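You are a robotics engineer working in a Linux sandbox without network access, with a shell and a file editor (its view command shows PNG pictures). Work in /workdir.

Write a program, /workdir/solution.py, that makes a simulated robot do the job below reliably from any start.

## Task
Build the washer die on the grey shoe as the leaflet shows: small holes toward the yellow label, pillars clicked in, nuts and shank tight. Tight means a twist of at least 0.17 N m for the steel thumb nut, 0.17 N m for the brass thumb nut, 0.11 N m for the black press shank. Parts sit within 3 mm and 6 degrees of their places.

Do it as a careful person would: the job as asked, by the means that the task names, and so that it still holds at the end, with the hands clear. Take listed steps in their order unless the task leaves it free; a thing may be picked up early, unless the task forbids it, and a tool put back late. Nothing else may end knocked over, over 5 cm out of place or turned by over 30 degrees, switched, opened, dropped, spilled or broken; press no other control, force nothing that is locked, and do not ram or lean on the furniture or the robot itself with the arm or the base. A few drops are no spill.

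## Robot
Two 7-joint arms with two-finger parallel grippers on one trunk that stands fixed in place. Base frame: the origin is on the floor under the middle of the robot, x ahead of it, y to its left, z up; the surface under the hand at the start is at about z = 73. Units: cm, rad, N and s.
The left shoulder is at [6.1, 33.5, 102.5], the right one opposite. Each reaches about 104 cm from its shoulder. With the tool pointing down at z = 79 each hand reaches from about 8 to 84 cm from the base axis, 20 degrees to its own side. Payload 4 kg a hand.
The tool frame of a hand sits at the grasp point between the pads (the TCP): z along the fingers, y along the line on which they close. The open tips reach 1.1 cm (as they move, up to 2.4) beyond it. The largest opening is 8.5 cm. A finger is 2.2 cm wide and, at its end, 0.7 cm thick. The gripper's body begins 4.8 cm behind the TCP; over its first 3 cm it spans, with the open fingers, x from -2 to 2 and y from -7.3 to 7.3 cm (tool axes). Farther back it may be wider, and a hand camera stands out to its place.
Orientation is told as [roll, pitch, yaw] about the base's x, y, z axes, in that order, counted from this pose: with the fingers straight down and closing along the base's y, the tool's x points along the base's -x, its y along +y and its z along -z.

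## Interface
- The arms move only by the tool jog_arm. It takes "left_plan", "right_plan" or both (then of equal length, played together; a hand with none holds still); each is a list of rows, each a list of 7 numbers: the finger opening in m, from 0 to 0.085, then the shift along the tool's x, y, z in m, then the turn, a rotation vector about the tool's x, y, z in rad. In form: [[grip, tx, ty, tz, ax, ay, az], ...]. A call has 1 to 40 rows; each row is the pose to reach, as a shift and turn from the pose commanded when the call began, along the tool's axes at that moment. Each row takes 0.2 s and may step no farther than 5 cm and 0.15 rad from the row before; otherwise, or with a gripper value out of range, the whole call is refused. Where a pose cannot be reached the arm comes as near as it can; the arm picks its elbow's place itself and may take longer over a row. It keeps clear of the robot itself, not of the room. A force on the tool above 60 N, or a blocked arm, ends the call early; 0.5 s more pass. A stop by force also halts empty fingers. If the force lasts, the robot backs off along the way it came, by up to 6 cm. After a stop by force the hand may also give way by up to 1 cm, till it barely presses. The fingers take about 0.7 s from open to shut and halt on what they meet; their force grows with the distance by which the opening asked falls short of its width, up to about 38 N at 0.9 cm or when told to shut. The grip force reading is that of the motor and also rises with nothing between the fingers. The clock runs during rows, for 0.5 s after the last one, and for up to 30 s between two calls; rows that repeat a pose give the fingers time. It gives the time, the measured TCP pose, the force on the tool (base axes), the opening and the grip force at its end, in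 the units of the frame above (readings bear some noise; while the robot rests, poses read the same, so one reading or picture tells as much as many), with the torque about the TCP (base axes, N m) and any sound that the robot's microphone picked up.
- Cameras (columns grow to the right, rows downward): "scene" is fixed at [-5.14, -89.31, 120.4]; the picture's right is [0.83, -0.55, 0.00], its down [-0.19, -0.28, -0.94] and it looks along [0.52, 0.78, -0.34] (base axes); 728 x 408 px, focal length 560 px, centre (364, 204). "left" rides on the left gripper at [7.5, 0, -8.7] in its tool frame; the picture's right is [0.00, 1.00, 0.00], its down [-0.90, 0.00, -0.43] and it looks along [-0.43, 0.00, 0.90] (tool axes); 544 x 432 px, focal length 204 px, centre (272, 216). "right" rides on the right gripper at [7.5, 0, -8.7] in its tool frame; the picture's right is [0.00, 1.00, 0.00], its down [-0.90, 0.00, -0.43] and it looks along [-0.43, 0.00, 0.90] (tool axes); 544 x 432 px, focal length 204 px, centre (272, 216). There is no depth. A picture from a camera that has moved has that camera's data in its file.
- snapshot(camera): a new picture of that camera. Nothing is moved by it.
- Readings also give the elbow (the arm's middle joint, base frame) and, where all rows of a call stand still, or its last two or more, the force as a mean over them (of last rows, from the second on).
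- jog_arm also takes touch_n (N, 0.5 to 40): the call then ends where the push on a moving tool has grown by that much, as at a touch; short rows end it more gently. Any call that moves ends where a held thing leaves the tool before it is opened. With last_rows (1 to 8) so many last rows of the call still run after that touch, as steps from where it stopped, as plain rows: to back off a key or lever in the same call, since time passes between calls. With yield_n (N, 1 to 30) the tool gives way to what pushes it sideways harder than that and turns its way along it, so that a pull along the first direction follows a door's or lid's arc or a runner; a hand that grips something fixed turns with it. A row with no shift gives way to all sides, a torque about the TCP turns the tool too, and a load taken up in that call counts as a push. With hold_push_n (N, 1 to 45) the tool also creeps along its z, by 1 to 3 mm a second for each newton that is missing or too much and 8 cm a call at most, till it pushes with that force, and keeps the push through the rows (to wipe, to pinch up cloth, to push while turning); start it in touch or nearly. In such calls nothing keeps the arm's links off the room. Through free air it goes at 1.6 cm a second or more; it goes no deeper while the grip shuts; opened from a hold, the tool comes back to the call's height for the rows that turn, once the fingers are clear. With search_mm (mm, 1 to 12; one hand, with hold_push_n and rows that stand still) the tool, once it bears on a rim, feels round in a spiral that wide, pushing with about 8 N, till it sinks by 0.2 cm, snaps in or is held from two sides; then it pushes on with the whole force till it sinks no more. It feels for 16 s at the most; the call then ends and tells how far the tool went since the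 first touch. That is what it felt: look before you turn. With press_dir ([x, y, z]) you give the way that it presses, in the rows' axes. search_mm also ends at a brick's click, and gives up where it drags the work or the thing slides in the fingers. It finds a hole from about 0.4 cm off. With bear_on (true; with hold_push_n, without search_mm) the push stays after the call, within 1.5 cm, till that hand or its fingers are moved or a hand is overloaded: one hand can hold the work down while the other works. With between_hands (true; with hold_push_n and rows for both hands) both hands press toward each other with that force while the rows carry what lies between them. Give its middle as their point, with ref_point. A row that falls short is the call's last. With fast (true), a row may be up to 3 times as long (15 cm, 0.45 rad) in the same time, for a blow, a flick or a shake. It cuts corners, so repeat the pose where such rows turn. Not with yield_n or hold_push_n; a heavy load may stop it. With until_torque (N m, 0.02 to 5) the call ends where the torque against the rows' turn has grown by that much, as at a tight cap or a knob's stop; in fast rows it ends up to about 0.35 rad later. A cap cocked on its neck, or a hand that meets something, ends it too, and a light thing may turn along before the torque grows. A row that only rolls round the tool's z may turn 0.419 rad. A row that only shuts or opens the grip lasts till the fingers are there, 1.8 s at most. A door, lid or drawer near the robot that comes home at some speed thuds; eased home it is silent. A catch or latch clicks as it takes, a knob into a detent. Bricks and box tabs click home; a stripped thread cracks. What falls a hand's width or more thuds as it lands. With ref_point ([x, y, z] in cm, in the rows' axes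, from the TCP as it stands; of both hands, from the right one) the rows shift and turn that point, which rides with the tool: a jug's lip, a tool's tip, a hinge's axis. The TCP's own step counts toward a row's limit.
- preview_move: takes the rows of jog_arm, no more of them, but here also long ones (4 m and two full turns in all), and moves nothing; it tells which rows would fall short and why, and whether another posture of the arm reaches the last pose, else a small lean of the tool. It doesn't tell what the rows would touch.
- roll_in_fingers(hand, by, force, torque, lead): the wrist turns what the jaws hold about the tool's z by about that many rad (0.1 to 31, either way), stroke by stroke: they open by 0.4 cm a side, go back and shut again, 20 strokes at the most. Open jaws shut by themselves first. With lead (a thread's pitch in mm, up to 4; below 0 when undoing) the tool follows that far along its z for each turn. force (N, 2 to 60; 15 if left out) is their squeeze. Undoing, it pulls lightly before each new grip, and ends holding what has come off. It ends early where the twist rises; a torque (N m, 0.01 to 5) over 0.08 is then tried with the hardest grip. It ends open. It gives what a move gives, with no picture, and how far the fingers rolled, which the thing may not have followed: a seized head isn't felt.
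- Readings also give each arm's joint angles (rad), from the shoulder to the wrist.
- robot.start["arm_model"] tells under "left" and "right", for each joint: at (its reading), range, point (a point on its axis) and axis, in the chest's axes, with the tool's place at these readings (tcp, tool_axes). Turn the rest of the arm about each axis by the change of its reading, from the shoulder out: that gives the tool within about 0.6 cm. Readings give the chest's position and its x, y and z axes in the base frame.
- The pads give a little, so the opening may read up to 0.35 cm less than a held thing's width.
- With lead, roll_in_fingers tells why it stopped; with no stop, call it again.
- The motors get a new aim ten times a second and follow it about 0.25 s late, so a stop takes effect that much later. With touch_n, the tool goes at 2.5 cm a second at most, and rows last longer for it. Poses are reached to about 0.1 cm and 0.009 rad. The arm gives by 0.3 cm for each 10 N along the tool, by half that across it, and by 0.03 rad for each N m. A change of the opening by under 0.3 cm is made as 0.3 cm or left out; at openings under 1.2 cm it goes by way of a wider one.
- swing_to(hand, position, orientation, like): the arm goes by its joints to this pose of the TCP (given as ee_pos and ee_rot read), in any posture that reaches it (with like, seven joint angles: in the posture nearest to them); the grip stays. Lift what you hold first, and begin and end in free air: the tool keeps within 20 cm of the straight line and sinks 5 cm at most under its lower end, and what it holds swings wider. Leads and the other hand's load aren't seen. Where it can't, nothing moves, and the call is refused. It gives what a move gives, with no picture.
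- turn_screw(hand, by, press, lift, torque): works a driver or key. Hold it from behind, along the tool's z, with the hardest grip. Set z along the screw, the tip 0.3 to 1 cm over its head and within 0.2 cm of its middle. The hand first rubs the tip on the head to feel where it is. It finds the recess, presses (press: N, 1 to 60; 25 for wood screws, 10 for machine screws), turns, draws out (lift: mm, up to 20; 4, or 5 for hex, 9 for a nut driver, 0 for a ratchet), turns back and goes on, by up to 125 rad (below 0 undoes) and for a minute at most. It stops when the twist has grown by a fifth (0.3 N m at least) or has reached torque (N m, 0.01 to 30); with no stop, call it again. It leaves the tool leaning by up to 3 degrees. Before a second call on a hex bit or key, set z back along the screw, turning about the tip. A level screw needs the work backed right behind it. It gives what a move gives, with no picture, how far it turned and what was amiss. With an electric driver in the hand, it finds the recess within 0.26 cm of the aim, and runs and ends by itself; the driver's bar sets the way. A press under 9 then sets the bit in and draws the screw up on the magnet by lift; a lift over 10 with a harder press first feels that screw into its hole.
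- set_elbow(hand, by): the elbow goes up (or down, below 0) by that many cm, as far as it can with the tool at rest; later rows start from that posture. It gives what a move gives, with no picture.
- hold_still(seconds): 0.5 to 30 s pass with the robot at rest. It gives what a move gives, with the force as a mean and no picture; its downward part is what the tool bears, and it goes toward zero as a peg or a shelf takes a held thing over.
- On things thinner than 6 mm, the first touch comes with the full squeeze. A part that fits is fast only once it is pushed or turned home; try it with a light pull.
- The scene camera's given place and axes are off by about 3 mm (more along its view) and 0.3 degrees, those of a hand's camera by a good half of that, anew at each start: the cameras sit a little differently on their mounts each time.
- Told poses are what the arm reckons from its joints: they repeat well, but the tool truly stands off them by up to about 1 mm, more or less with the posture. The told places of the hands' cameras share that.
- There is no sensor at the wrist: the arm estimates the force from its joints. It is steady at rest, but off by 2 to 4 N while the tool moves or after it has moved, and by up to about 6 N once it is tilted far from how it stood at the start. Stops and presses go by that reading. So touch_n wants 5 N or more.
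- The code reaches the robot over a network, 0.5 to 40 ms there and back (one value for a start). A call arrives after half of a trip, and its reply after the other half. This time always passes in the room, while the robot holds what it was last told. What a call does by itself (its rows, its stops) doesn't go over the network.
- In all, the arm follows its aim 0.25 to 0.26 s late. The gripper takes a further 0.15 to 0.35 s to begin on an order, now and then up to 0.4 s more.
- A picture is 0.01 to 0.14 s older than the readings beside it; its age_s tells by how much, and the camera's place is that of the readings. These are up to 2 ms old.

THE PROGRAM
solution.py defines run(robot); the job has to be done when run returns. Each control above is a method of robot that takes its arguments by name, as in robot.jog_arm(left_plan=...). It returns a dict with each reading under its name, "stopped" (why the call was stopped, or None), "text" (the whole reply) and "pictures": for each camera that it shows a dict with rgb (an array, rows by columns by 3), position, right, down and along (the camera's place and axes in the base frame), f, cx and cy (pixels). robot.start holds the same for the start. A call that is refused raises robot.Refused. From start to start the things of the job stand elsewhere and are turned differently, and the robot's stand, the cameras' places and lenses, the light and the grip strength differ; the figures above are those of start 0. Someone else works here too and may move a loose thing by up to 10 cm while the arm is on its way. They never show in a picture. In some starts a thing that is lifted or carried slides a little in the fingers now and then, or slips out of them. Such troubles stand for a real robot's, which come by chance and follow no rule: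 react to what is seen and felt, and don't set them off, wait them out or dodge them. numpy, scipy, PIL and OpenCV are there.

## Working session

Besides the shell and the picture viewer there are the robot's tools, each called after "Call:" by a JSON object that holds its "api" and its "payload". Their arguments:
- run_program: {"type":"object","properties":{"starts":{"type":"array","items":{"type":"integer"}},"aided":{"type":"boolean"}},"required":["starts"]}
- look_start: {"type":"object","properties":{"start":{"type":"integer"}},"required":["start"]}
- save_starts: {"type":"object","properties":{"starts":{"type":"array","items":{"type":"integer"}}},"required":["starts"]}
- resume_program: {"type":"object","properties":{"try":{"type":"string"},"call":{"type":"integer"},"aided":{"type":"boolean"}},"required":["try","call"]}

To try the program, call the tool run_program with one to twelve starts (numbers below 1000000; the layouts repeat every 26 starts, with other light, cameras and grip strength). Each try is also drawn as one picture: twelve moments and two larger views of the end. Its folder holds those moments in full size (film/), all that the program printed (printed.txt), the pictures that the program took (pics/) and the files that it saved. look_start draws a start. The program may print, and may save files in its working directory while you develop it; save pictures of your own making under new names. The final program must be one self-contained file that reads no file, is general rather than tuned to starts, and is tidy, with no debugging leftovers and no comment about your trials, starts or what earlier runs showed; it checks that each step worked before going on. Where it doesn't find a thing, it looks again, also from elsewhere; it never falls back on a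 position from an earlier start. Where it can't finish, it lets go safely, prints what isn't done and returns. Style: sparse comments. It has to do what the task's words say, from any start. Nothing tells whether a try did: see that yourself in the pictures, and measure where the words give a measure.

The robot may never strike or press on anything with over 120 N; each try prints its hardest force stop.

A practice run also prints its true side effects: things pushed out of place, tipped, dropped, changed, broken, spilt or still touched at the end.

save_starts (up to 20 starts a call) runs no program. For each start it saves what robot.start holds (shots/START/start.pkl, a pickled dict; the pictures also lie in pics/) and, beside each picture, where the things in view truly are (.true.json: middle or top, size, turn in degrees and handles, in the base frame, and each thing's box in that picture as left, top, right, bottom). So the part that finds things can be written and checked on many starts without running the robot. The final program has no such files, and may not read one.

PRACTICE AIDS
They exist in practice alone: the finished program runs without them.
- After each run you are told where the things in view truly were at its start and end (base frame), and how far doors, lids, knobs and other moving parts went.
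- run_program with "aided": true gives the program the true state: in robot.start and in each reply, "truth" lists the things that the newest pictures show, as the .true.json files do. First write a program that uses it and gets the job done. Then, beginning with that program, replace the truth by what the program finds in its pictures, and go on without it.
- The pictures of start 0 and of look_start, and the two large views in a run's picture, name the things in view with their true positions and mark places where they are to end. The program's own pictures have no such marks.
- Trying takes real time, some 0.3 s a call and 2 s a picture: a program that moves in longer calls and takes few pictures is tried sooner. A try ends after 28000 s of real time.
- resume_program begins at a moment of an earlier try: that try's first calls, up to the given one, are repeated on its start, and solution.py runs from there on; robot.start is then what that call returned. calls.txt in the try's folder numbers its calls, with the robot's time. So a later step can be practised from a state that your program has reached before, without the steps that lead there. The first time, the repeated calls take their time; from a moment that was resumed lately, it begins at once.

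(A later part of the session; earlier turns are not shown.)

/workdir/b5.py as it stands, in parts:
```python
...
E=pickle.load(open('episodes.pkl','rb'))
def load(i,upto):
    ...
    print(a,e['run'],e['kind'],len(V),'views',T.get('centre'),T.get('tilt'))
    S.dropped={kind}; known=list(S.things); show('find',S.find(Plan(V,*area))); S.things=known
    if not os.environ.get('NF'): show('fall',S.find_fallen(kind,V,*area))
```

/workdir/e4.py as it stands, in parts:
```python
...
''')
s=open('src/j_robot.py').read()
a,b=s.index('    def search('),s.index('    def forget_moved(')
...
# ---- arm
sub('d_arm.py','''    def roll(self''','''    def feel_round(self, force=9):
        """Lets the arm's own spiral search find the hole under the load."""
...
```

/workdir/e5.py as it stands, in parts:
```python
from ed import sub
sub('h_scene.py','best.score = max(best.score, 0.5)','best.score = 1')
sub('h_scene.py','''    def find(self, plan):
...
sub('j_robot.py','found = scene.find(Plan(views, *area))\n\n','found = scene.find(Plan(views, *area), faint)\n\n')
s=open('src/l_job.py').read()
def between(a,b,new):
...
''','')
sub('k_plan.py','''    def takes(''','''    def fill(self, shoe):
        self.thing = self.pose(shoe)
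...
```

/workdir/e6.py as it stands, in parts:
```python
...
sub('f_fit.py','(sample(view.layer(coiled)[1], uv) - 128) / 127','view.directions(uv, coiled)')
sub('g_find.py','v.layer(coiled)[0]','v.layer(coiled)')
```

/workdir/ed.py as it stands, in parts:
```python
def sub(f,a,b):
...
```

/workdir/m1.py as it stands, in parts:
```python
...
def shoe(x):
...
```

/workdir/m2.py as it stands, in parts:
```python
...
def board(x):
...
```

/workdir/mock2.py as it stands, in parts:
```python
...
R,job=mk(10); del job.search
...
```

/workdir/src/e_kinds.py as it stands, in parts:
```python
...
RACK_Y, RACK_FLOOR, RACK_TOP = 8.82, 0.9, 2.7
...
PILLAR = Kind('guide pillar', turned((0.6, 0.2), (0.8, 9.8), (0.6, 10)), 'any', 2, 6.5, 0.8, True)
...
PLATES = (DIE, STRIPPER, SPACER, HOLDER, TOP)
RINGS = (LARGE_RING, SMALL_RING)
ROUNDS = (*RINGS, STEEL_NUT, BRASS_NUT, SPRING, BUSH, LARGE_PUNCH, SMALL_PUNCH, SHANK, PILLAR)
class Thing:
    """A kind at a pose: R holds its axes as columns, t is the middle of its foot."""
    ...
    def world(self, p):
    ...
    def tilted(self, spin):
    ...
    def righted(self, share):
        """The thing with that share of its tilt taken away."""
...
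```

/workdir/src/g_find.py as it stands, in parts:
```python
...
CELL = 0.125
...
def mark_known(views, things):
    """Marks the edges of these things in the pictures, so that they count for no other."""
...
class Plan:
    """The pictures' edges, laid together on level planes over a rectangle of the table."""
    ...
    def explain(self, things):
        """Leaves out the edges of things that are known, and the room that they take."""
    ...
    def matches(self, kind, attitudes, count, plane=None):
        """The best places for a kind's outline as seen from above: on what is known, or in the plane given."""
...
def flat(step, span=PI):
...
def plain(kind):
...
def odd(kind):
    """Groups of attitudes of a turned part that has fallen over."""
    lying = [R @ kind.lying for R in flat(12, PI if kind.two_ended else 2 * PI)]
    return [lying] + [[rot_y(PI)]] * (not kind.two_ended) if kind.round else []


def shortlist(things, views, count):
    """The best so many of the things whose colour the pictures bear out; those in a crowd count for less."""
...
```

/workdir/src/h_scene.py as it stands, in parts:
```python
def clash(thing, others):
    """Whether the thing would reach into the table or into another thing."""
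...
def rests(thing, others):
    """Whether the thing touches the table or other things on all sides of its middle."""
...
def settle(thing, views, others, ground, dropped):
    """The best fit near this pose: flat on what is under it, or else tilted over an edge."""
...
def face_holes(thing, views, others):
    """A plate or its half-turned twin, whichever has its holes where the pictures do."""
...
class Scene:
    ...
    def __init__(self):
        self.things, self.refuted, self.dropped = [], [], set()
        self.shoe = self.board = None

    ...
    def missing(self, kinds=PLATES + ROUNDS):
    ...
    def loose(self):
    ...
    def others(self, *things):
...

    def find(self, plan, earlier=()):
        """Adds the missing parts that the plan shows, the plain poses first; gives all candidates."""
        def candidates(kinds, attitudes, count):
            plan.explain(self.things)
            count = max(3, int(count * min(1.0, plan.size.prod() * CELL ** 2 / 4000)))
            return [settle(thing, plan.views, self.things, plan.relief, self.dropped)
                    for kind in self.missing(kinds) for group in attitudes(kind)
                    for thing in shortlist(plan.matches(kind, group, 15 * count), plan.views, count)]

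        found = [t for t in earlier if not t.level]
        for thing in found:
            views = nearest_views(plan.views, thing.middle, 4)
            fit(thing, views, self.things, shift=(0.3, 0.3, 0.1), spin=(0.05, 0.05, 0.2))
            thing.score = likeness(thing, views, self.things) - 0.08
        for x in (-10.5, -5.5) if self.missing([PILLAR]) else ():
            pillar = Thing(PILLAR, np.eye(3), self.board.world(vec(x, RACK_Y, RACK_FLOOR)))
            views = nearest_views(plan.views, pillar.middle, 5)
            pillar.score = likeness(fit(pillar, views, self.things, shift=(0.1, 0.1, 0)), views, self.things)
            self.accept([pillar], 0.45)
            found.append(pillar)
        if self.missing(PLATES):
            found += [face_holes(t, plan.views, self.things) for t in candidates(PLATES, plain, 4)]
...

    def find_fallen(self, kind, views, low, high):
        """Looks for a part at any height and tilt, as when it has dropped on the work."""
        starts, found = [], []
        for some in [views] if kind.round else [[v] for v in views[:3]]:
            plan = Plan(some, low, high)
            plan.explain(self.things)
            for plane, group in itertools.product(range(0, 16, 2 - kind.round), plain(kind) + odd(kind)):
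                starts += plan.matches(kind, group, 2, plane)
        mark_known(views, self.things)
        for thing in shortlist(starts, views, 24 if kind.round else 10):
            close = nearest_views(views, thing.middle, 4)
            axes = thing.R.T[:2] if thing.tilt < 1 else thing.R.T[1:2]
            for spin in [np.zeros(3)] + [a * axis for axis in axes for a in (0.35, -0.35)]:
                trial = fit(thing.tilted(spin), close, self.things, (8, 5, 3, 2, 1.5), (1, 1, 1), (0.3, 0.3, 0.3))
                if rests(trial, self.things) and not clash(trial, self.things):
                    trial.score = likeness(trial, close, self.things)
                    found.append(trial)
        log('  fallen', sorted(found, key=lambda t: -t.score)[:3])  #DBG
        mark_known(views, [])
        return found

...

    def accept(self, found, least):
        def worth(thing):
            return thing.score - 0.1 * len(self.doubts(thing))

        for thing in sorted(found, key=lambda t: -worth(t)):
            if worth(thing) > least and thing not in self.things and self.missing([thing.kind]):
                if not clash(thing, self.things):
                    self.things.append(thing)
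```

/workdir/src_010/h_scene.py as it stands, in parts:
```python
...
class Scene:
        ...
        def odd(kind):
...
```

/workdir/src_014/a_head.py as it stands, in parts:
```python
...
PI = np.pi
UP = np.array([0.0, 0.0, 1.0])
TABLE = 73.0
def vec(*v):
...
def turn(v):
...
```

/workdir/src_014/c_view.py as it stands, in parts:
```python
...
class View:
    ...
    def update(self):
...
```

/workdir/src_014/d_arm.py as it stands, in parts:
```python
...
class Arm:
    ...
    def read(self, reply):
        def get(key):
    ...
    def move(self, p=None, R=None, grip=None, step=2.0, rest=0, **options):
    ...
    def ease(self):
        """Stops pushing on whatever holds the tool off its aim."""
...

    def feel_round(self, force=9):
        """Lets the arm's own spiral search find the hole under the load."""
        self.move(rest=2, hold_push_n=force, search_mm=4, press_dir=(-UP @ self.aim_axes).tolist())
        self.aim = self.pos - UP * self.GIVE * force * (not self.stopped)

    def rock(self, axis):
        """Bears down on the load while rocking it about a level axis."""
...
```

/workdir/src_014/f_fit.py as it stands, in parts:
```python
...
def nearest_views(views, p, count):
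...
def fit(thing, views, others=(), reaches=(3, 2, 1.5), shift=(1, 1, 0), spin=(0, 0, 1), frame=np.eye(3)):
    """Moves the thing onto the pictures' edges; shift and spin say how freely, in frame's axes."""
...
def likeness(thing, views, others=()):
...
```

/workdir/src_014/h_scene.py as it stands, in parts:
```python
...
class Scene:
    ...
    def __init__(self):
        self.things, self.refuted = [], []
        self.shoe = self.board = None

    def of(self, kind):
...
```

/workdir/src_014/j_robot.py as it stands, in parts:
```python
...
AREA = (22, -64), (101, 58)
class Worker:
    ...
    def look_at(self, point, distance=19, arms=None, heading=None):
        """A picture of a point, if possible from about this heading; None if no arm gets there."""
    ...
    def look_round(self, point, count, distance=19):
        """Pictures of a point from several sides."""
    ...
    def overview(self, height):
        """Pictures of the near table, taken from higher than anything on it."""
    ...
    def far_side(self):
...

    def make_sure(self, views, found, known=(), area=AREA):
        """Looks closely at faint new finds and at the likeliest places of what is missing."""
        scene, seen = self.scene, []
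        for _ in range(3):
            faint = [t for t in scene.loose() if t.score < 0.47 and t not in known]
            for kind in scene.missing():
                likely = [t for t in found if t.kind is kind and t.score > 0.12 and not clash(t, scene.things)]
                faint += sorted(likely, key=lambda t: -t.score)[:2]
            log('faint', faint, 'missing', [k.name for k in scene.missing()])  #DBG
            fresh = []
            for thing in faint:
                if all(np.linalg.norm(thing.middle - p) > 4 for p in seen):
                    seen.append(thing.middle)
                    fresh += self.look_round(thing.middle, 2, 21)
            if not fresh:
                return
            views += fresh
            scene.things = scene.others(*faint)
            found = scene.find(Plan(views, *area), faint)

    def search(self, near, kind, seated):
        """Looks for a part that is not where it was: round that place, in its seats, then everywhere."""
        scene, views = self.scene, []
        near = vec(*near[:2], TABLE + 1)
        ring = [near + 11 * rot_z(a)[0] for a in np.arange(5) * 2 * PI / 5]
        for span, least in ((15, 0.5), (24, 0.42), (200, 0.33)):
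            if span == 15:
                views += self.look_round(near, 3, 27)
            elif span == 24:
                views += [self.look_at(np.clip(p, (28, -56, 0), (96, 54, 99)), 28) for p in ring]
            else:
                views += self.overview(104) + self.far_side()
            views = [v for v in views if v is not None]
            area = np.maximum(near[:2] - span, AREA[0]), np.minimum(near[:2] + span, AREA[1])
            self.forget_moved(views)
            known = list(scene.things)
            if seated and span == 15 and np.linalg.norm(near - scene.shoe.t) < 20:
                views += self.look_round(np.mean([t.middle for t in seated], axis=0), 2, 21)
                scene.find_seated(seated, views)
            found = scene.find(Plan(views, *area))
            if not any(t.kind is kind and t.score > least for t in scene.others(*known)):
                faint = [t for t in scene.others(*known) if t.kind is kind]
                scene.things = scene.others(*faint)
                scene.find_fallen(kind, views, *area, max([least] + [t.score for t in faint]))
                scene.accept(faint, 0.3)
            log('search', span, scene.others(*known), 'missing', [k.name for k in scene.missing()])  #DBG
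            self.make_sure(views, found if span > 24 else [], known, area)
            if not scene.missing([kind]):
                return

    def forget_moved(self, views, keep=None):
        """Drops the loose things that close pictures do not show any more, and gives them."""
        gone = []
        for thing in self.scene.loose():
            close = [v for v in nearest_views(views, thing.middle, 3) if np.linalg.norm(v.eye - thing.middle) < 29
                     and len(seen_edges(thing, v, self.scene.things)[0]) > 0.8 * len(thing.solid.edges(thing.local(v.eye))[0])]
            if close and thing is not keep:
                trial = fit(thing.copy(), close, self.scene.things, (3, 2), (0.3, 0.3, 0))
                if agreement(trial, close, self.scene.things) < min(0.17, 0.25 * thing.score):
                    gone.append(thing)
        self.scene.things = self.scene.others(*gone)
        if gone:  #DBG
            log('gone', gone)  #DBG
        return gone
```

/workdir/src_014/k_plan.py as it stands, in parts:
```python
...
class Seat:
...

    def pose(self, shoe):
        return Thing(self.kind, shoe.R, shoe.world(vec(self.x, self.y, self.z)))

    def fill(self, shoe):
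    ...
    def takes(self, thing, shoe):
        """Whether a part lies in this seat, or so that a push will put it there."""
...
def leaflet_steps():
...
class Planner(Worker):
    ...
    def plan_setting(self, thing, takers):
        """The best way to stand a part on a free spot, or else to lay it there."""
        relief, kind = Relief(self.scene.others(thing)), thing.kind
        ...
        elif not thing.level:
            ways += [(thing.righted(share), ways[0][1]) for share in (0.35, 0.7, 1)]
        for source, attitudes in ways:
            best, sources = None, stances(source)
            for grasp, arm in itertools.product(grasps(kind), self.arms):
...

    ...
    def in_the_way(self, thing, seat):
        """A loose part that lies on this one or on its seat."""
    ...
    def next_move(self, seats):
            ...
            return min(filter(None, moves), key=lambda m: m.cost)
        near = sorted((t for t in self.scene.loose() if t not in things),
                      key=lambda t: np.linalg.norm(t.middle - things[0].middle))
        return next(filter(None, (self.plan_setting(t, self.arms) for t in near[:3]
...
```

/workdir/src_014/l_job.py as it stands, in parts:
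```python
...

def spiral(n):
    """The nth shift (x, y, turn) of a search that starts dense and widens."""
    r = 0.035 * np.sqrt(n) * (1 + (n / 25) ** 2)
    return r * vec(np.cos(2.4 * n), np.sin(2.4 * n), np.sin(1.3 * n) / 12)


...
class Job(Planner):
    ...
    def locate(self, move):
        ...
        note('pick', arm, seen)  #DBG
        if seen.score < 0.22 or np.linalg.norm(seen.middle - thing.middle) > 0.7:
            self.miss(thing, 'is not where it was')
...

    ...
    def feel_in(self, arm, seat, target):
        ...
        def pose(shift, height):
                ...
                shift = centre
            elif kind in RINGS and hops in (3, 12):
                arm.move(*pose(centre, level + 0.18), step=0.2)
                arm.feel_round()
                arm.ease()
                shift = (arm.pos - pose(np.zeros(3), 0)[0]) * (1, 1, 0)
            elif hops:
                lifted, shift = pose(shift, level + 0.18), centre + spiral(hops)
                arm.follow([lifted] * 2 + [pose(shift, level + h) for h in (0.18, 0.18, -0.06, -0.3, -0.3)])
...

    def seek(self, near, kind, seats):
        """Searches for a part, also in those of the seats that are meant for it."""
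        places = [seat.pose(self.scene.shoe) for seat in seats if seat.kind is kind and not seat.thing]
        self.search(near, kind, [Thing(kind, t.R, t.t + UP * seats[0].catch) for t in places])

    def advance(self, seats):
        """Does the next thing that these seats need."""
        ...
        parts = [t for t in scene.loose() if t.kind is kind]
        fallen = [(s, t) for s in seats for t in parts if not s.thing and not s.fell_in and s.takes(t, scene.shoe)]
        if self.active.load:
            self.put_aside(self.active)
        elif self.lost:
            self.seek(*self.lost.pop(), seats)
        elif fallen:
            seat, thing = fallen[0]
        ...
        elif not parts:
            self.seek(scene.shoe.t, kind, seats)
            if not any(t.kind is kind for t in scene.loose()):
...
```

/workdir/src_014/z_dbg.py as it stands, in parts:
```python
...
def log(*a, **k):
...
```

View /workdir/v/a.png

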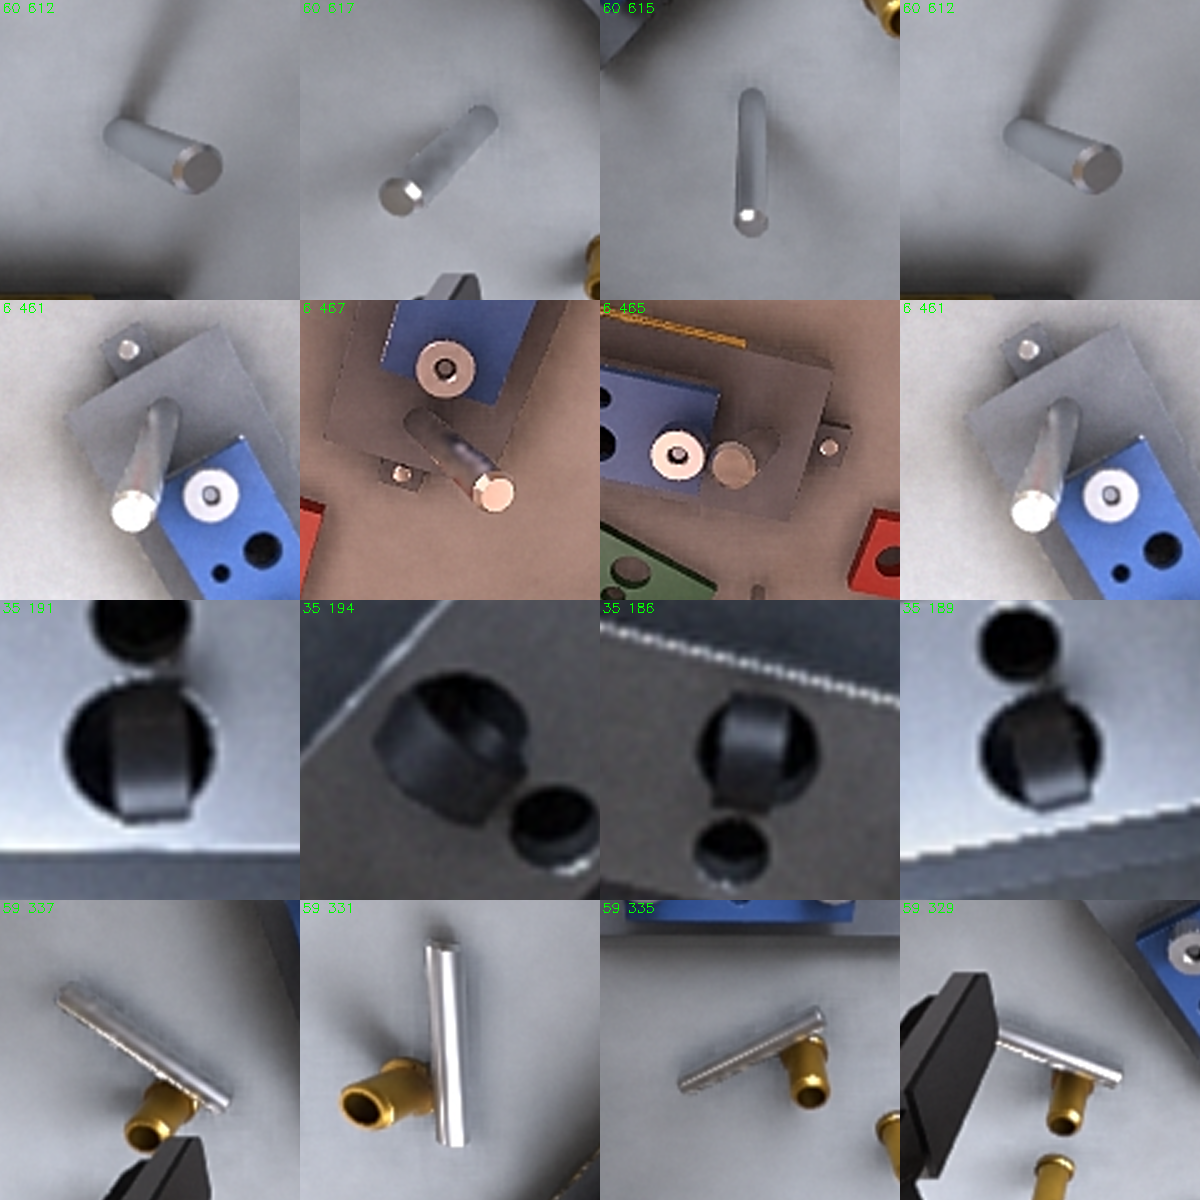

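```bash
cd /workdir && cat > b6.py <<'E'
# b6.py RUNPREFIX : feel steps per insertion
import sys,glob,re,collections
out=collections.defaultdict(list)
for d in sorted(glob.glob(f'runs/{sys.argv[1]}*')):
    kind=None;n=0;mx=0;fail=''
    def flush():
        if kind and n: out[kind].append(f'{n}{fail}')
    for l in open(d+'/log.txt'):
        if l.startswith('MOVE'):
            flush(); kind=re.match(r'MOVE <([a-z ]+) \[',l).group(1); n=0; fail=''
        elif l.startswith('  feel'): n+=1
        elif l.startswith('TROUBLE') and 'go in' in l: fail='!'+d.split('start')[1]
    flush()
for k,v in out.items(): print(k.ljust(16),' '.join(v))
E
python3 b6.py 014; python3 b6.py 010
```

```text
die plate        8 7 8 7 8 7 8 7 8 8 7 8
large die ring   2 5 4 5 5 4 2 2 4 5 5 2 5
small die ring   2 4 5 5 5 2 5 5 5 3
stripper plate   6 6 6 6 6 8 6 7 6 6
steel thumb nut  2 2 2 2 2 1 1 2 1 2 2 2 2 1 2 1 1 2 2 2
guide pillar     3 3 6 14!10 3 5 3 3 3 3 29!3 14!3 3 4 3 3 3 3 3 4 4 3 3
die spring       4 3 3 4 3 3 3 3 4 3 3 3 3 3 4 3 4 5 4 3
guide bush       4 4 10 4 3 3 4 3 3 3 4 3 3 4 3 3 3 4 4
punch plate      28 8 8 8 8 10 7 10 25
large punch      3 4 3 3 3 3 3 7 3
small punch      8 4 3 3 3 4 3 4
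spacer plate     9 7 7 7 7 7 7 8
top plate        6 6 6 7 7 6 6 7
brass thumb nut  4 1 2 2 2 2 2 2 2 1 4 1 1 2 2 2
press shank      2 2 2 2 2 2 2 2
die plate        8 7 8 7 8 8 8
large die ring   2 2 2 2 35 2 6
small die ring   5 4 10 64!3 2 4 4 2
stripper plate   6 6 6 5 6 6 6
steel thumb nut  2 1 2 1 2 2 2 2 2 2 2 6 1 2
guide pillar     3 3 3 4 7 62!2 3 3 3 3 64!7 4 4 4 6
die spring       3 3 3 3 4 4 3 3 4 3 3 4
guide bush       4 4 3 3 3 3 3 4 4 3 4 4
punch plate      8 8 8 33 8 8
large punch      3 3 63!3 3 4 5
small punch      3 3 4 3 4
spacer plate     7 7 7 7 7
top plate        6 6 6 7 6
brass thumb nut  2 2 2 2 2 2 2 2 2 1
press shank      2 3 2 2
```

```bash
cd /workdir && cat > b7.py <<'E'
# ring insertions: offsets tried
import sys,glob,re
for d in sorted(glob.glob(f'runs/{sys.argv[1]}*')):
    on=False; rows=[]
    def flush():
        if rows: print(d[5:],head,held,base,'|',' '.join(rows[:int(sys.argv[2])]),'...',' '.join(rows[int(sys.argv[2]):][-2:]))
    for l in open(d+'/log.txt'):
        if l.startswith('MOVE'):
            flush(); rows=[]; on='die ring' in l.split('>')[0]; head=l[6:11]+' '+l.split('> ')[1][:1]+' ac'+l.split('across')[1].split()[0]+' low'+l.split('low')[1].split()[0]
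        elif l.startswith('  held'): held=re.search(r'\[(.*?)\]',l).group(1).split()[:2]; held='h'+','.join(held)
        elif l.startswith('  base'): base='b'+','.join(re.search(r'\[(.*?)\]',l).group(1).split()[:2])
        elif l.startswith('  feel') and on:
            x,y=map(float,re.search(r'xy \[(.*?)\]',l).group(1).split()); rows.append(f"({round(x*100)},{round(y*100)}:{float(l.split('left')[1].split()[0]):.2f})")
    flush()
E
python3 b7.py 010 7; python3 b7.py 014 6
```

```text
010_start0 large r ac0 low0.55 h-0.04,0.01 b0.05,-0.02 | (-1,1:1.05) (3,4:0.73) ... 
010_start0 small r ac0 low0.55 h0.04,0.04 b0.02,-0.01 | (-1,3:1.19) (0,4:1.18) (0,4:1.18) (-1,-4:1.20) (3,5:0.82) ... 
010_start10 large r ac0.7 low0.55 h0.02,-0.03 b0.05,-0.05 | (-1,0:1.07) (-1,-1:0.70) ... 
010_start10 small l ac0 low0.55 h0.05,-0.01 b0.04,-0.05 | (2,-3:1.21) (2,-3:1.21) (-4,1:0.91) (-2,2:0.69) ... 
010_start2 large l ac0 low0.55 h-0.05,0.02 b0.05,0.08 | (1,-3:1.05) (2,-3:0.70) ... 
010_start2 small r ac0 low0.55 h0.05,0.01 b0.06,-0.07 | (4,-1:1.22) (4,0:1.22) (-1,10:1.19) (4,0:1.18) (8,15:1.18) (-6,4:1.17) (10,-1:1.17) ... (4,-4:1.16) (8,7:0.92)
010_start3 large r ac0 low0.55 h0.1,0. b-0.,-0.05 | (2,0:1.04) (5,2:0.68) ... 
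010_start3 small r ac0 low0.55 h-0.19,0.01 b0.04,-0.04 | (1,-2:1.20) (2,-2:1.20) (2,-2:1.19) (0,-3:1.19) (7,7:1.19) (-5,1:1.16) (6,-6:1.17) ... (43,18:0.99) (-41,7:1.00)
010_start3 small r ac0 low0.55 h-0.05,0.01 b0.06,-0.04 | (3,-2:1.09) (-2,-1:0.72) ... 
010_start5 large l ac0 low0.55 h0.01,-0.03 b-0.02,0.06 | (-2,1:1.20) (-1,1:1.20) (1,0:1.18) (5,-5:1.19) (7,9:1.16) (-2,0:1.14) (5,-8:1.17) ... (2,-2:1.13) (-7,3:0.76)
010_start5 small r ac0 low0.55 h-0.1,-0.04 b0.06,0.07 | (1,-2:1.20) (1,-1:1.20) (-4,2:0.92) (-1,5:0.68) ... 
010_start7 large l ac0 low0.55 h-0.04,0.01 b-0.01,-0.06 | (-1,4:1.10) (0,3:0.81) ... 
010_start7 small l ac0 low0.55 h-0.11,-0.02 b0.08,0.02 | (1,-3:1.21) (1,-3:1.21) (-5,0:0.91) (-1,2:0.69) ... 
010_start9 large r ac0 low0.55 h0.01,-0.06 b0.13,0.12 | (3,2:1.17) (3,2:1.17) (2,5:1.17) (4,-3:1.16) (4,5:1.14) (-4,0:0.88) ... 
010_start9 small r ac0 low0.55 h-0.12,-0.01 b0.04,0.06 | (-1,3:1.11) (-1,4:0.78) ... 
014_start1 large r ac0 low0.55 h0.02,-0.03 b-0.01,0.07 | (1,-2:1.07) (-1,0:0.75) ... 
014_start1 small l ac0 low0.55 h-0.07,0.04 b-0.03,0.04 | (0,0:1.14) (-1,2:0.77) ... 
014_start10 large r ac0.7 low0.55 h0.06,-0.03 b0.04,-0.03 | (2,1:1.19) (4,2:1.18) (3,8:1.15) (0,-6:1.19) (-18,0:0.63) ... 
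014_start10 small l ac0 low0.55 h0.03,-0.03 b0.02,0.03 | (5,-1:1.20) (5,-1:1.20) (0,3:0.91) (-1,1:0.68) ... 
014_start11 large r ac0 low0.55 h0.08,0.01 b-0.07,-0. | (1,1:1.22) (1,2:1.21) (1,-1:0.92) (-1,2:0.66) ... 
014_start11 small r ac0 low0.55 h0.06,0.04 b-0.04,0.03 | (5,0:1.21) (6,1:1.21) (-1,8:1.20) (4,-5:1.19) (-16,-17:0.69) ... 
014_start12 large r ac0 low0.55 h0.04,-0. b0.04,0. | (2,0:1.20) (2,0:1.20) (1,1:1.19) (2,0:1.18) (-4,6:0.69) ... 
014_start12 small r ac0 low0.55 h-0.02,0.02 b0.04,0.03 | (1,-2:1.17) (1,-1:1.17) (3,2:1.16) (4,0:1.16) (-15,-21:0.72) ... 
014_start2 large l ac0 low0.55 h0.03,0.02 b0.03,0.05 | (-1,-6:1.19) (0,-7:1.19) (1,7:1.20) (3,-8:1.20) (-10,16:0.75) ... 
014_start3 large r ac0 low0.55 h-0.05,0.02 b-0.01,0.02 | (-3,0:1.25) (-1,4:1.19) (-5,-2:0.90) (-5,0:0.63) ... 
014_start3 small r ac0 low0.55 h-0.12,0.03 b0.01,0. | (-3,1:1.08) (1,4:1.08) (1,3:1.08) (6,-5:1.07) (-20,-21:0.84) ... 
014_start4 large r ac0 low0.55 h0.04,0.02 b-0.,0.01 | (-1,-7:1.10) (1,-6:0.77) ... 
014_start4 small r ac0 low0.55 h0.03,0.05 b0.03,0.02 | (-2,-1:1.08) (0,0:0.77) ... 
014_start5 large l ac0 low0.55 h0.03,-0.03 b-0.02,0.07 | (-3,1:1.08) (1,-2:0.78) ... 
014_start5 small r ac0 low0.55 h0.05,-0.02 b0.05,0.08 | (1,0:1.17) (2,1:1.17) (2,2:1.16) (1,2:1.16) (-16,-21:0.72) ... 
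014_start6 large l ac0 low0.55 h0.02,-0.07 b-0.06,0.03 | (-3,-4:1.19) (-2,-5:1.19) (3,1:0.89) (4,0:0.67) ... 
014_start6 small r ac0 low0.55 h0.,0. b0.04,0.04 | (3,3:1.20) (3,3:1.20) (6,3:1.19) (1,-7:1.20) (-11,-10:0.67) ... 
014_start7 large l ac0 low0.55 h0.02,-0. b0.05,-0.02 | (7,-5:1.28) (7,-6:1.28) (4,-3:1.27) (5,-7:1.27) (-13,24:0.74) ... 
014_start7 large l ac0 low0.55 h-0.01,0.01 b0.01,-0.05 | (4,0:1.21) (5,0:1.20) (7,-2:1.20) (7,-5:1.22) (-4,-59:0.74) ... 
014_start7 large l ac0 low0.55 h-0.13,0.01 b0.01,-0.06 | (-1,-4:1.07) (1,-7:0.74) ... 
014_start7 small l ac0 low0.55 h-0.14,0.04 b-0.06,0.03 | (4,-3:1.22) (6,-4:1.22) (3,-3:1.21) (8,-5:1.20) (-7,12:0.75) ... 
014_start9 large r ac0 low0.55 h-0.09,0. b0.05,0.06 | (3,-1:1.20) (3,-1:1.20) (4,2:1.19) (8,-3:1.20) (0,-13:0.83) ... 
014_start9 small r ac0 low0.55 h-0.04,0. b0.04,0.01 | (-1,6:1.21) (-3,4:0.88) (3,7:0.84) ... 
```

```bash
cd /workdir && python3 - <<'E'
from ed import sub
# rings: hops only
sub('d_arm.py','''    def feel_round(self, force=9):
        """Lets the arm's own spiral search find the hole under the load."""
        self.move(rest=2, hold_push_n=force, search_mm=4, press_dir=(-UP @ self.aim_axes).tolist())
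        self.aim = self.pos - UP * self.GIVE * force * (not self.stopped)

''','')
sub('l_job.py','''            elif kind in RINGS and hops in (3, 12):
                arm.move(*pose(centre, level + 0.18), step=0.2)
                arm.feel_round()
                arm.ease()
                shift = (arm.pos - pose(np.zeros(3), 0)[0]) * (1, 1, 0)
''','')
sub('l_job.py','''def spiral(n):
    """The nth shift (x, y, turn) of a search that starts dense and widens."""
    r = 0.035 * np.sqrt(n) * (1 + (n / 25) ** 2)
''','''def spiral(n, snug):
    """The nth shift (x, y, turn) of a search that starts dense, and stays so for a snug fit."""
    r = np.sqrt(n) * (0.022 if snug else 0.035 * (1 + (n / 25) ** 2))
''')
sub('l_job.py','centre + spiral(hops)','centre + spiral(hops, kind in RINGS)')
# finer lying templates
sub('g_find.py','flat(12, PI if kind.two_ended else 2 * PI)]','flat(min(12, 36 / kind.height), PI if kind.two_ended else 2 * PI)]')
sub('h_scene.py','count = max(3, int(count * min(1.0, plan.size.prod() * CELL ** 2 / 4000)))\n            ','')
sub('h_scene.py','''        found = [t for t in earlier if not t.level]
''','''        found = [t for t in earlier if not t.level or t.kind in self.dropped]
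''')
sub('h_scene.py','thing.score = likeness(thing, views, self.things) - 0.08','thing.score = likeness(thing, views, self.things) - (0.02 if thing.kind in self.dropped else 0.08)')
sub('h_scene.py','''    def find_fallen(self, kind, views, low, high):
        """Looks for a part at any height and tilt, as when it has dropped on the work."""
        starts, found = [], []
''','''    def find_fallen(self, kind, views, low, high, guesses):
        """Candidates for a part at any height and tilt, as when it has dropped on the work."""
        starts, found = [], []
''')
sub('h_scene.py','''        for thing in shortlist(starts, views, 24 if kind.round else 10):
            close = nearest_views(views, thing.middle, 4)
            axes = thing.R.T[:2] if thing.tilt < 1 else thing.R.T[1:2]
            for spin in [np.zeros(3)] + [a * axis for axis in axes for a in (0.35, -0.35)]:
                trial = fit(thing.tilted(spin), close, self.things, (8, 5, 3, 2, 1.5), (1, 1, 1), (0.3, 0.3, 0.3))
                if rests(trial, self.things) and not clash(trial, self.things):
                    trial.score = likeness(trial, close, self.things)
                    found.append(trial)
''','''        trials = [thing.tilted(angle * axis) for thing in shortlist(starts, views, 24 if kind.round else 10)
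                  for axis, angle in [(UP, 0), *itertools.product(thing.R.T[int(thing.tilt > 1):2], (0.35, -0.35))]]
        for trial in trials + guesses:
            close = nearest_views(views, trial.middle, 4)
            fit(trial, close, self.things, (8, 5, 3, 2, 1.5), (1, 1, 1), (0.3, 0.3, 0.3))
            if rests(trial, self.things) and not clash(trial, self.things):
                trial.score = likeness(trial, close, self.things)
                found.append(trial)
''')
E
grep -n "find_seated" -A14 src/h_scene.py | head -5; cat mock2.py | head -50
```

```text
173:    def find_seated(self, places, views):
174-        """Adds the part if it has dropped into one of these places."""
175-        flush = places[0].kind in RINGS
176-        mark_known(views, self.things * flush)
177-        for thing in places:
# exercises the trouble paths for exceptions
from mock import *
import mock
mock.log=mock._log
R,job=mk(10); del job.search
for a in job.arms: job.park(a)
S=job.scene
for kind in (DIE,SMALL_RING,SHANK):
    t=S.of(kind)[0]; S.things.remove(t); t0=time.time()
    job.seek(S.shoe.t,kind,[s for st in job.steps for s in st if s.kind is kind]); print('searched',kind.name,time.time()-t0); S.things.append(t)
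def quiet(*a,**k):
    if a[0] in('  feel',): print(a[1],a[2],end=';')
mock.log=quiet
for k,floor in ((0,2.0),(0,3.1),(0,.5),(1,1.2),(4,1.5),(5,2.9)):
    seats=job.steps[k]; m=job.next_move(seats)
    if not m.seat: print('indirect'); continue
    job.pick(m); z=m.grasp.on(m.target)[0][2]+floor
    put=R.put; R.put=lambda x,p,Rr,q=None: put(x,vec(*p[:2],max(p[2],z)),Rr,q)
    try: job.insert(m); print('in')
    except Trouble as e: print(e); job.put_aside(m.arm) if 0 else None
    R.put=put; m.arm.load=None; R.hold=0
    if seats[0].thing: S.things.remove(seats[0].thing); seats[0].thing=None
    S.things.append(m.thing)
```

```bash
cd /workdir && python3 - <<'E'
from ed import sub
import re
s=open('src/h_scene.py').read()
a=s.index('    def find(self, plan, earlier=()):'); b=s.index('    def accept(self')
s=s[:a]+'''    def find(self, plan, earlier=(), least=0.3):
        """Adds the missing parts that the plan shows, the plain poses first; gives all candidates."""
        def candidates(kinds, attitudes, count):
            plan.explain(self.things)
            return [settle(thing, plan.views, self.things, plan.relief, self.dropped)
                    for kind in self.missing(kinds) for group in attitudes(kind)
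                    for thing in shortlist(plan.matches(kind, group, 15 * count), plan.views, count)]

        found = []
        for x in (-10.5, -5.5) if self.missing([PILLAR]) else ():
            pillar = Thing(PILLAR, np.eye(3), self.board.world(vec(x, RACK_Y, RACK_FLOOR)))
            views = nearest_views(plan.views, pillar.middle, 5)
            pillar.score = likeness(fit(pillar, views, self.things, shift=(0.1, 0.1, 0)), views, self.things)
            self.accept([pillar], 0.45)
            found.append(pillar)
        plan.explain(self.things)
        for thing in (t for t in earlier if not t.level or t.kind in self.dropped):
            views = nearest_views(plan.views, thing.middle, 4)
            fit(thing, views, self.things, shift=(0.3, 0.3, 0.1), spin=(0.05, 0.05, 0.2))
            thing.score = likeness(thing, views, self.things) - (0.02 if thing.kind in self.dropped else 0.08)
            found.append(thing)
        if self.missing(PLATES):
            found += [face_holes(t, plan.views, self.things) for t in candidates(PLATES, plain, 4)]
            self.accept(found, 0.4)
        if self.missing(ROUNDS):
            found += candidates(ROUNDS, plain, 14)
            self.accept([t for t in found if t.kind not in self.dropped], 0.5)
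        if self.missing(ROUNDS):
            found += candidates(ROUNDS, odd, 8)
        self.accept(found, least)
        mark_known(plan.views, [])
        return found

    def find_fallen(self, kind, views, low, high, guesses):
        """Candidates for a part at any height and tilt, as when it has dropped on the work."""
        starts, found = [], []
        for some in [views] if kind.round else [[v] for v in views[:3]]:
            plan = Plan(some, low, high)
            plan.explain(self.things)
            for plane, group in itertools.product(range(0, 16, 2 - kind.round), plain(kind) + odd(kind)):
                starts += plan.matches(kind, group, 2, plane)
        mark_known(views, self.things)
        trials = [thing.tilted(angle * axis) for thing in shortlist(starts, views, 24 if kind.round else 10)
                  for axis, angle in [(UP, 0), *itertools.product(thing.R.T[int(thing.tilt > 1):2], (0.35, -0.35))]]
        for trial in trials + guesses:
            close = nearest_views(views, trial.middle, 4)
            fit(trial, close, self.things, (8, 5, 3, 2, 1.5), (1, 1, 1), (0.3, 0.3, 0.3))
            if rests(trial, self.things) and not clash(trial, self.things):
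                trial.score = likeness(trial, close, self.things) - 0.02
                found.append(trial)
        log('  fallen', sorted(found, key=lambda t: -t.score)[:3])  #DBG
        mark_known(views, [])
        return found

    def find_seated(self, places, views):
        """Candidates for a part that has dropped into one of these places; a sunk ring shows only its bore."""
        for thing in places:
            flush, close = thing.kind in RINGS, nearest_views(views, thing.middle, 4)
            mark_known(close, self.things * flush)
            fit(thing, close, self.things, (3, 2, 1.5), (0.03, 0.03, 0.15), (0, 0, 0))
            thing.score = likeness(thing, close, self.things) + (0.08 if flush else -0.08)
        log('  seated?', places)  #DBG
        mark_known(views, [])
        return places

'''+s[b:]
s=s.replace('''        self.things, self.refuted, self.dropped = [], [], set()
''','''        self.things, self.refuted = [], []
        self.dropped = {}  # kinds that may have fallen over, with where they were last
''')
open('src/h_scene.py','w').write(s)

s=open('src/j_robot.py').read()
a=s.index('    def search(self'); b=s.index('    def forget_moved')
s=s[:a]+'''    def search(self, near, kind, seats):
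        """Looks for a part that is not where it was: round that place and in its seats, then everywhere."""
        scene, views, near = self.scene, [], vec(*near[:2], TABLE + 1)
        scene.dropped[kind] = near
        ring = [near + 11 * R[0] for R in flat(72, 2 * PI)]
        for span, least in ((15, 0.32), (24, 0.3), (200, 0.2)):
            if span == 15:
                views += self.look_round(near, 3, 27)
                if seats and np.linalg.norm(near - scene.shoe.t) < 20:
                    views += self.look_round(np.mean([seat.pose(scene.shoe).middle for seat in seats], axis=0), 2, 21)
            elif span == 24:
                views += [self.look_at(np.clip(p, (28, -56, 0), (96, 54, 99)), 28) for p in ring]
            else:
                views += self.overview(104) + self.far_side()
            views = [v for v in views if v is not None]
            area = np.maximum(near[:2] - span, AREA[0]), np.minimum(near[:2] + span, AREA[1])
            self.forget_moved(views)
            known = list(scene.things)
            found = scene.find(Plan(views, *area))
            if not any(t.kind is kind and t.score > 0.55 for t in scene.others(*known)):
                scene.things = [t for t in scene.things if t in known or t.kind is not kind]
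                found += scene.find_fallen(kind, views, *area, [t for seat in seats for t in seat.cocked(scene.shoe)])
                seated = scene.find_seated([seat.pose(scene.shoe, seat.catch) for seat in seats], views)
                scene.accept([t for t in found + seated if t.kind is kind], least)
                known += seated
            log('search', span, scene.others(*known), 'missing', [k.name for k in scene.missing()])  #DBG
            self.make_sure(views, [t for t in found if t.score > least - 0.1], known, area, least)
            if not scene.missing([kind]):
                return

'''+s[b:]
s=s.replace('def make_sure(self, views, found, known=(), area=AREA):','def make_sure(self, views, found, known=(), area=AREA, least=0.3):')
s=s.replace('scene.find(Plan(views, *area), faint)','scene.find(Plan(views, *area), faint, least)')
s=s.replace('''        self.scene.things = self.scene.others(*gone)
''','''        self.scene.things = self.scene.others(*gone)
        self.scene.dropped.update((t.kind, t.middle) for t in gone)
''')
open('src/j_robot.py','w').write(s)

sub('k_plan.py','''    def pose(self, shoe):
        return Thing(self.kind, shoe.R, shoe.world(vec(self.x, self.y, self.z)))
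''','''    def pose(self, shoe, above=0.0):
        return Thing(self.kind, shoe.R, shoe.world(vec(self.x, self.y, self.z + above)))

    def cocked(self, shoe):
        """Poses of a turned part that is caught askew in the seat's mouth."""
        axes = [R[0] for R in flat(30, 2 * PI) if self.kind.round]
        if self.kind in RINGS:
            return [self.pose(shoe, 0.6).tilted(angle * axis) for axis in axes for angle in (0.55, PI / 2)]
        foot = self.pose(shoe, self.entry - 0.3).t
        return [Thing(self.kind, turn(angle * axis), foot) for axis in axes for angle in (0.12, 0.24, 0.36)]
''')
sub('k_plan.py','''            ways += [(thing.righted(share), ways[0][1]) for share in (0.35, 0.7, 1)]
''','''            ways += [(thing.righted(share), ways[0][1]) for share in (0.35, 0.7, 1)]
        ways += [(Thing(kind, thing.R, thing.t + UP * shallower), ways[0][1]) for shallower in (0.2, 0.45)]
''')
sub('k_plan.py','''        near = sorted((t for t in self.scene.loose() if t not in things),
''','''        near = sorted((t for t in self.scene.loose() if t not in things and not self.in_the_way(t, seats[0])),
''')
sub('l_job.py','''    def seek(self, near, kind, seats):
        """Searches for a part, also in those of the seats that are meant for it."""
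        places = [seat.pose(self.scene.shoe) for seat in seats if seat.kind is kind and not seat.thing]
        self.search(near, kind, [Thing(kind, t.R, t.t + UP * seats[0].catch) for t in places])

''','')
sub('l_job.py','''            self.seek(*self.lost.pop(), seats)
''','''            near, lost = self.lost.pop()
            self.search(near, lost, empty if lost is kind else [])
''')
sub('l_job.py','self.seek(scene.shoe.t, kind, seats)','self.search(scene.dropped.get(kind, scene.shoe.t), kind, empty)')
sub('l_job.py','''        fallen = [(s, t) for s in seats for t in parts if not s.thing and not s.fell_in and s.takes(t, scene.shoe)]
''','''        empty = [seat for seat in seats if not seat.thing]
        fallen = [(s, t) for s in empty for t in parts if not s.fell_in and s.takes(t, scene.shoe)]
''')
sub('l_job.py','if seen.score < 0.22 or np.linalg.norm','if seen.score < min(0.22, 0.45 * thing.score) or np.linalg.norm')
E
python3 - <<'E'
s=open('/workdir/b5.py').read()
s=s.replace("S.dropped={kind};","S.dropped={kind:near}; seats=[q for st in leaflet_steps() for q in st if q.kind is kind and not any(t.fitted and t.kind is kind and np.linalg.norm(t.t-q.pose(S.shoe).t)<.3 for t in S.things)];")
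s=s.replace("S.find_fallen(kind,V,*area))","S.find_fallen(kind,V,*area,[t for q in seats for t in q.cocked(S.shoe)])); S.find_seated([q.pose(S.shoe,q.catch) for q in seats],V)")
open('/workdir/b5.py','w').write(s)
E
(python3 b5.py 35 53 65 67 68 59:1 60 6 > o1.txt 2>&1 &  python3 b5.py 75 75:1 76 60:1 80 81 45 > o2.txt 2>&1; wait); cat o1.txt o2.txt | grep -v '^  fallen' | cut -c1-200
```

```text
35 014_start0 large die ring 5 views [58.1, -0.8, 76.4] 90
    find 4s true [] other [<large die ring [ 63.75 -12.17  74.25] tilt 90 yaw 66.8 s 0.26>]
    fall 16s true [<large die ring [58.08 -0.79 76.39] tilt 90 yaw -84.6 s 0.34>] other [<large die ring [ 64.28 -12.38  74.12] tilt 69 yaw 71.9 s 0.12>]
  seated? [<large die ring [58.12 -0.98 75.92] tilt 0 yaw -90.0 s 0.19>]
53 014_start2 large die ring 5 views [58.1, 14.0, 76.4] 32
    find 4s true [] other [<large die ring [44.89 26.3  73.93] tilt 17 yaw 0.7 s 0.04>]
    fall 14s true [<large die ring [58.06 13.95 76.3 ] tilt 32 yaw -84.8 s 0.40>] other [<large die ring [68.46 23.23 78.39] tilt 30 yaw 6.6 s 0.02>]
  seated? [<large die ring [58.09 13.97 75.92] tilt 0 yaw -90.0 s 0.13>]
65 014_start7 large die ring 5 views [63.0, 9.0, 76.4] 32
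    find 4s true [] other [<large die ring [62.65 -2.04 74.75] tilt 90 yaw -74.2 s 0.15>]
    fall 19s true [<large die ring [63.04  9.09 76.47] tilt 27 yaw -4.4 s 0.41>] other [<large die ring [51.22  3.93 74.86] tilt 28 yaw -0.9 s 0.05>]
  seated? [<large die ring [63.08  9.07 75.95] tilt 0 yaw -90.0 s 0.13>]
67 014_start7 large die ring 5 views [54.0, 16.1, 73.6] 0
    find 3s true [<large die ring [53.99 16.15 73.6 ] tilt 0 yaw -0.0 s 0.79>] other [<large die ring [63.12  9.07 77.  ] tilt 0 yaw 0.0 s 0.08>]
    fall 17s true [<large die ring [53.98 16.15 73.59] tilt 1 yaw 0.0 s 0.78>] other [<large die ring [63.    8.98 75.83] tilt 9 yaw -89.1 s 0.14>]
  seated? [<large die ring [63.08  9.05 75.79] tilt 0 yaw -90.0 s 0.22>]
68 014_start7 small die ring 5 views [75.9, 4.0, 73.6] 0
    find 2s true [<small die ring [75.92  4.05 73.6 ] tilt 0 yaw -0.0 s 0.77>] other [<small die ring [73.79 14.58 74.4 ] tilt 0 yaw -0.0 s 0.08>]
    fall 9s true [<small die ring [75.91  4.04 73.68] tilt 2 yaw 0.9 s 0.77>] other [<small die ring [60.78  9.04 76.12] tilt 91 yaw -139.9 s 0.09>]
  seated? [<small die ring [60.79  9.06 75.73] tilt 0 yaw -90.0 s 0.09>]
59:1 014_start3 guide pillar 14 views [44.1, -6.6, 73.8] 90
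    find 7s true [] other [<guide pillar [ 69.93 -29.92  78.9 ] tilt 0 yaw -0.3 s 0.54>]
    fall 40s true [<guide pillar [44.01 -6.63 73.85] tilt 92 yaw -57.1 s 0.33>] other [<guide pillar [53.67 -5.49 76.66] tilt 72 yaw 90.2 s 0.16>]
  seated? [<guide pillar [ 57.17 -13.96  78.66] tilt 0 yaw -90.0 s -0.11>, <guide pillar [57.16  2.04 78.79] tilt 0 yaw -90.0 s -0.08>]
60 014_start3 guide pillar 3 views [44.2, 0.6, 78.0] 0
    find 4s true [<guide pillar [44.12  0.59 78.  ] tilt 0 yaw -0.0 s 0.62>] other [<guide pillar [40.08  1.94 73.8 ] tilt 90 yaw 160.9 s 0.29>]
    fall 23s true [] other [<guide pillar [40.02  1.85 73.55] tilt 92 yaw -23.0 s 0.27>]
  seated? [<guide pillar [ 57.16 -13.97  78.61] tilt 0 yaw -90.0 s 0.04>]
6 010_start2 guide pillar 3 views [55.9, 21.1, 79.4] 20
    find 5s true [] other [<guide pillar [60.41 34.32 73.8 ] tilt 90 yaw -137.4 s 0.21>]
    fall 28s true [] other [<guide pillar [60.41 34.24 73.8 ] tilt 93 yaw -92.0 s 0.21>]
  seated? [<guide pillar [57.21 21.98 78.79] tilt 0 yaw -90.0 s -0.09>]
75 014_start7 large punch 5 views [76.9, 3.1, 74.1] 86
    find 17s true [<large punch [77.07  3.1  74.08] tilt 94 yaw 147.0 s 0.41>] other [<large punch [62.09 20.16 75.94] tilt 0 yaw 0.0 s 0.15>]
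    fall 42s true [] other [<large punch [74.26  4.05 75.81] tilt 173 yaw 180.0 s 0.17>]
  seated? [<large punch [63.11  9.05 79.84] tilt 0 yaw -90.0 s 0.17>]
75:1 014_start7 large punch 10 views [76.9, 3.1, 74.1] 86
    find 13s true [<large punch [76.88  3.22 74.08] tilt 86 yaw 148.2 s 0.48>] other [<large punch [74.38 -7.07 74.98] tilt 94 yaw 6.5 s 0.13>]
    fall 38s true [<large punch [76.95  3.19 73.92] tilt 86 yaw 150.6 s 0.50>] other [<large punch [84.06 -9.96 75.81] tilt 116 yaw 166.1 s 0.12>]
  seated? [<large punch [63.15  9.03 79.76] tilt 0 yaw -90.0 s 0.01>]
76 014_start7 small punch 5 views [40.3, -25.8, 73.6] 86
    find 10s true [] other [<small punch [72.19  9.18 73.63] tilt 86 yaw 177.0 s 0.12>]
    fall 38s true [] other [<small punch [60.17 16.62 81.61] tilt 101 yaw 93.2 s 0.11>]
  seated? [<small punch [60.84  9.03 79.47] tilt 0 yaw -90.0 s 0.20>]
60:1 014_start3 guide pillar 8 views [44.2, 0.6, 78.0] 0
    find 7s true [<guide pillar [44.12  0.59 78.  ] tilt 0 yaw -0.0 s 0.60>] other [<guide pillar [ 56.11 -26.64  74.7 ] tilt 90 yaw -76.2 s 0.32>]
    fall 34s true [] other [<guide pillar [39.97  1.91 73.67] tilt 86 yaw 161.7 s 0.25>]
  seated? [<guide pillar [ 57.15 -13.98  78.62] tilt 0 yaw -90.0 s 0.01>]
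80 014_start9 brass thumb nut 5 views None None
    find 5s true [] other [<brass thumb nut [56.32 -1.74 83.7 ] tilt 0 yaw -0.0 s 0.38>]
    fall 39s true [] other [<brass thumb nut [56.29 -1.77 83.65] tilt 3 yaw 0.4 s 0.39>]
  seated? [<brass thumb nut [57.29  0.   84.48] tilt 0 yaw -89.9 s -0.08>, <brass thumb nut [57.28  8.01 84.43] tilt 0 yaw -89.9 s -0.08>]
81 014_start9 press shank 5 views None None
    find 13s true [] other [<press shank [56.35  3.84 85.53] tilt 0 yaw -0.0 s 0.50>]
    fall 45s true [] other [<press shank [56.36  3.81 85.57] tilt 2 yaw 0.2 s 0.52>]
  seated? [<press shank [57.27  4.   84.94] tilt 0 yaw -89.9 s -0.08>]
45 014_start10 die spring 5 views [70.2, 1.5, 75.0] 0
    find 1s true [<die spring [70.28  1.48 75.  ] tilt 0 yaw -0.0 s 0.80>] other [<die spring [57.31 -6.32 74.22] tilt 90 yaw -90.0 s 0.00>]
    fall 14s true [<die spring [70.3   1.49 74.75] tilt 1 yaw -0.0 s 0.79>] other [<die spring [61.86  0.59 85.36] tilt 13 yaw 0.2 s -0.02>]
  seated? [<die spring [62.25  1.03 77.13] tilt 0 yaw -90.0 s -0.08>, <die spring [62.24 17.03 77.14] tilt 0 yaw -90.0 s -0.08>]
```

```bash
cd /workdir && cat > t.py <<'E'
from b5 import *
e,r,S,V,kind=load(59,E[59]['stages'][1]); near=e['lost'][0]; span=24
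area=np.maximum(near[:2]-span,AREA[0]),np.minimum(near[:2]+span,AREA[1])
P=Plan(V,*area); P.explain(S.things)
m=P.matches(kind,odd(kind)[0],120); print(m[:6]); print([ (i,t) for i,t in enumerate(m) if np.linalg.norm(t.middle-e['truth']['centre'])<4])
for t in m[:40]:
    if np.linalg.norm(t.middle-e['truth']['centre'])<4: print(settle(t,V,S.things,P.relief,{kind}))
print([t for t in S.things if np.linalg.norm(t.middle-e['truth']['centre'])<8])
e,r,S,V,kind=load(6,E[6]['stages'][0]); seat=leaflet_steps()[5]
mark_known(V,S.things)
for q in seat:
  for t in q.cocked(S.shoe):
    if np.linalg.norm(t.middle-e['truth']['centre'])<.9:
        c=nearest_views(V,t.middle,4); print(t); fit(t,c,S.things,(8,5,3,2,1.5),(1,1,1),(.3,.3,.3)); t.score=likeness(t,c,S.things); print('  ',t,rests(t,S.things),clash(t,S.things))
E
python3 t.py 2>&1 | cut -c1-700
```

```text
[<guide pillar [42.93 -5.9  73.8 ] tilt 90 yaw 122.4 s 0.39>, <guide pillar [50.18  0.35 73.8 ] tilt 90 yaw 75.6 s 0.32>, <guide pillar [57.43 11.6  73.8 ] tilt 90 yaw 86.4 s 0.32>, <guide pillar [ 50.43 -10.9   73.8 ] tilt 90 yaw 100.8 s 0.31>, <guide pillar [65.18 -6.9  74.6 ] tilt 90 yaw 108.0 s 0.29>, <guide pillar [63.43 -7.4  73.8 ] tilt 90 yaw 108.0 s 0.27>]
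[(0, <guide pillar [42.93 -5.9  73.8 ] tilt 90 yaw 122.4 s 0.39>), (22, <guide pillar [42.43 -9.65 73.8 ] tilt 90 yaw 162.0 s 0.18>)]
<guide pillar [42.93 -6.   73.8 ] tilt 90 yaw 120.0 s 0.00>
<guide pillar [42.23 -9.48 73.8 ] tilt 90 yaw -21.8 s 0.00>
[<guide bush [44.1  -9.7  74.96] tilt 0 yaw -0.0 s 0.71>]
<guide pillar [56.61 20.96 79.76] tilt 14 yaw -0.7 s 0.00>
   <guide pillar [56.65 20.91 79.04] tilt 17 yaw -1.3 s 0.05> True False
<guide pillar [56.32 20.46 79.58] tilt 21 yaw -1.6 s 0.00>
   <guide pillar [56.41 20.63 79.61] tilt 20 yaw -1.9 s -0.01> False False
<guide pillar [56.17 21.39 79.76] tilt 14 yaw -0.7 s 0.00>
   <guide pillar [56.38 21.47 79.39] tilt 12 yaw -0.6 s 0.01> True False
<guide pillar [55.68 21.1  79.58] tilt 21 yaw -1.7 s 0.00>
   <guide pillar [55.95 21.05 79.49] tilt 20 yaw -1.5 s 0.47> False False
```

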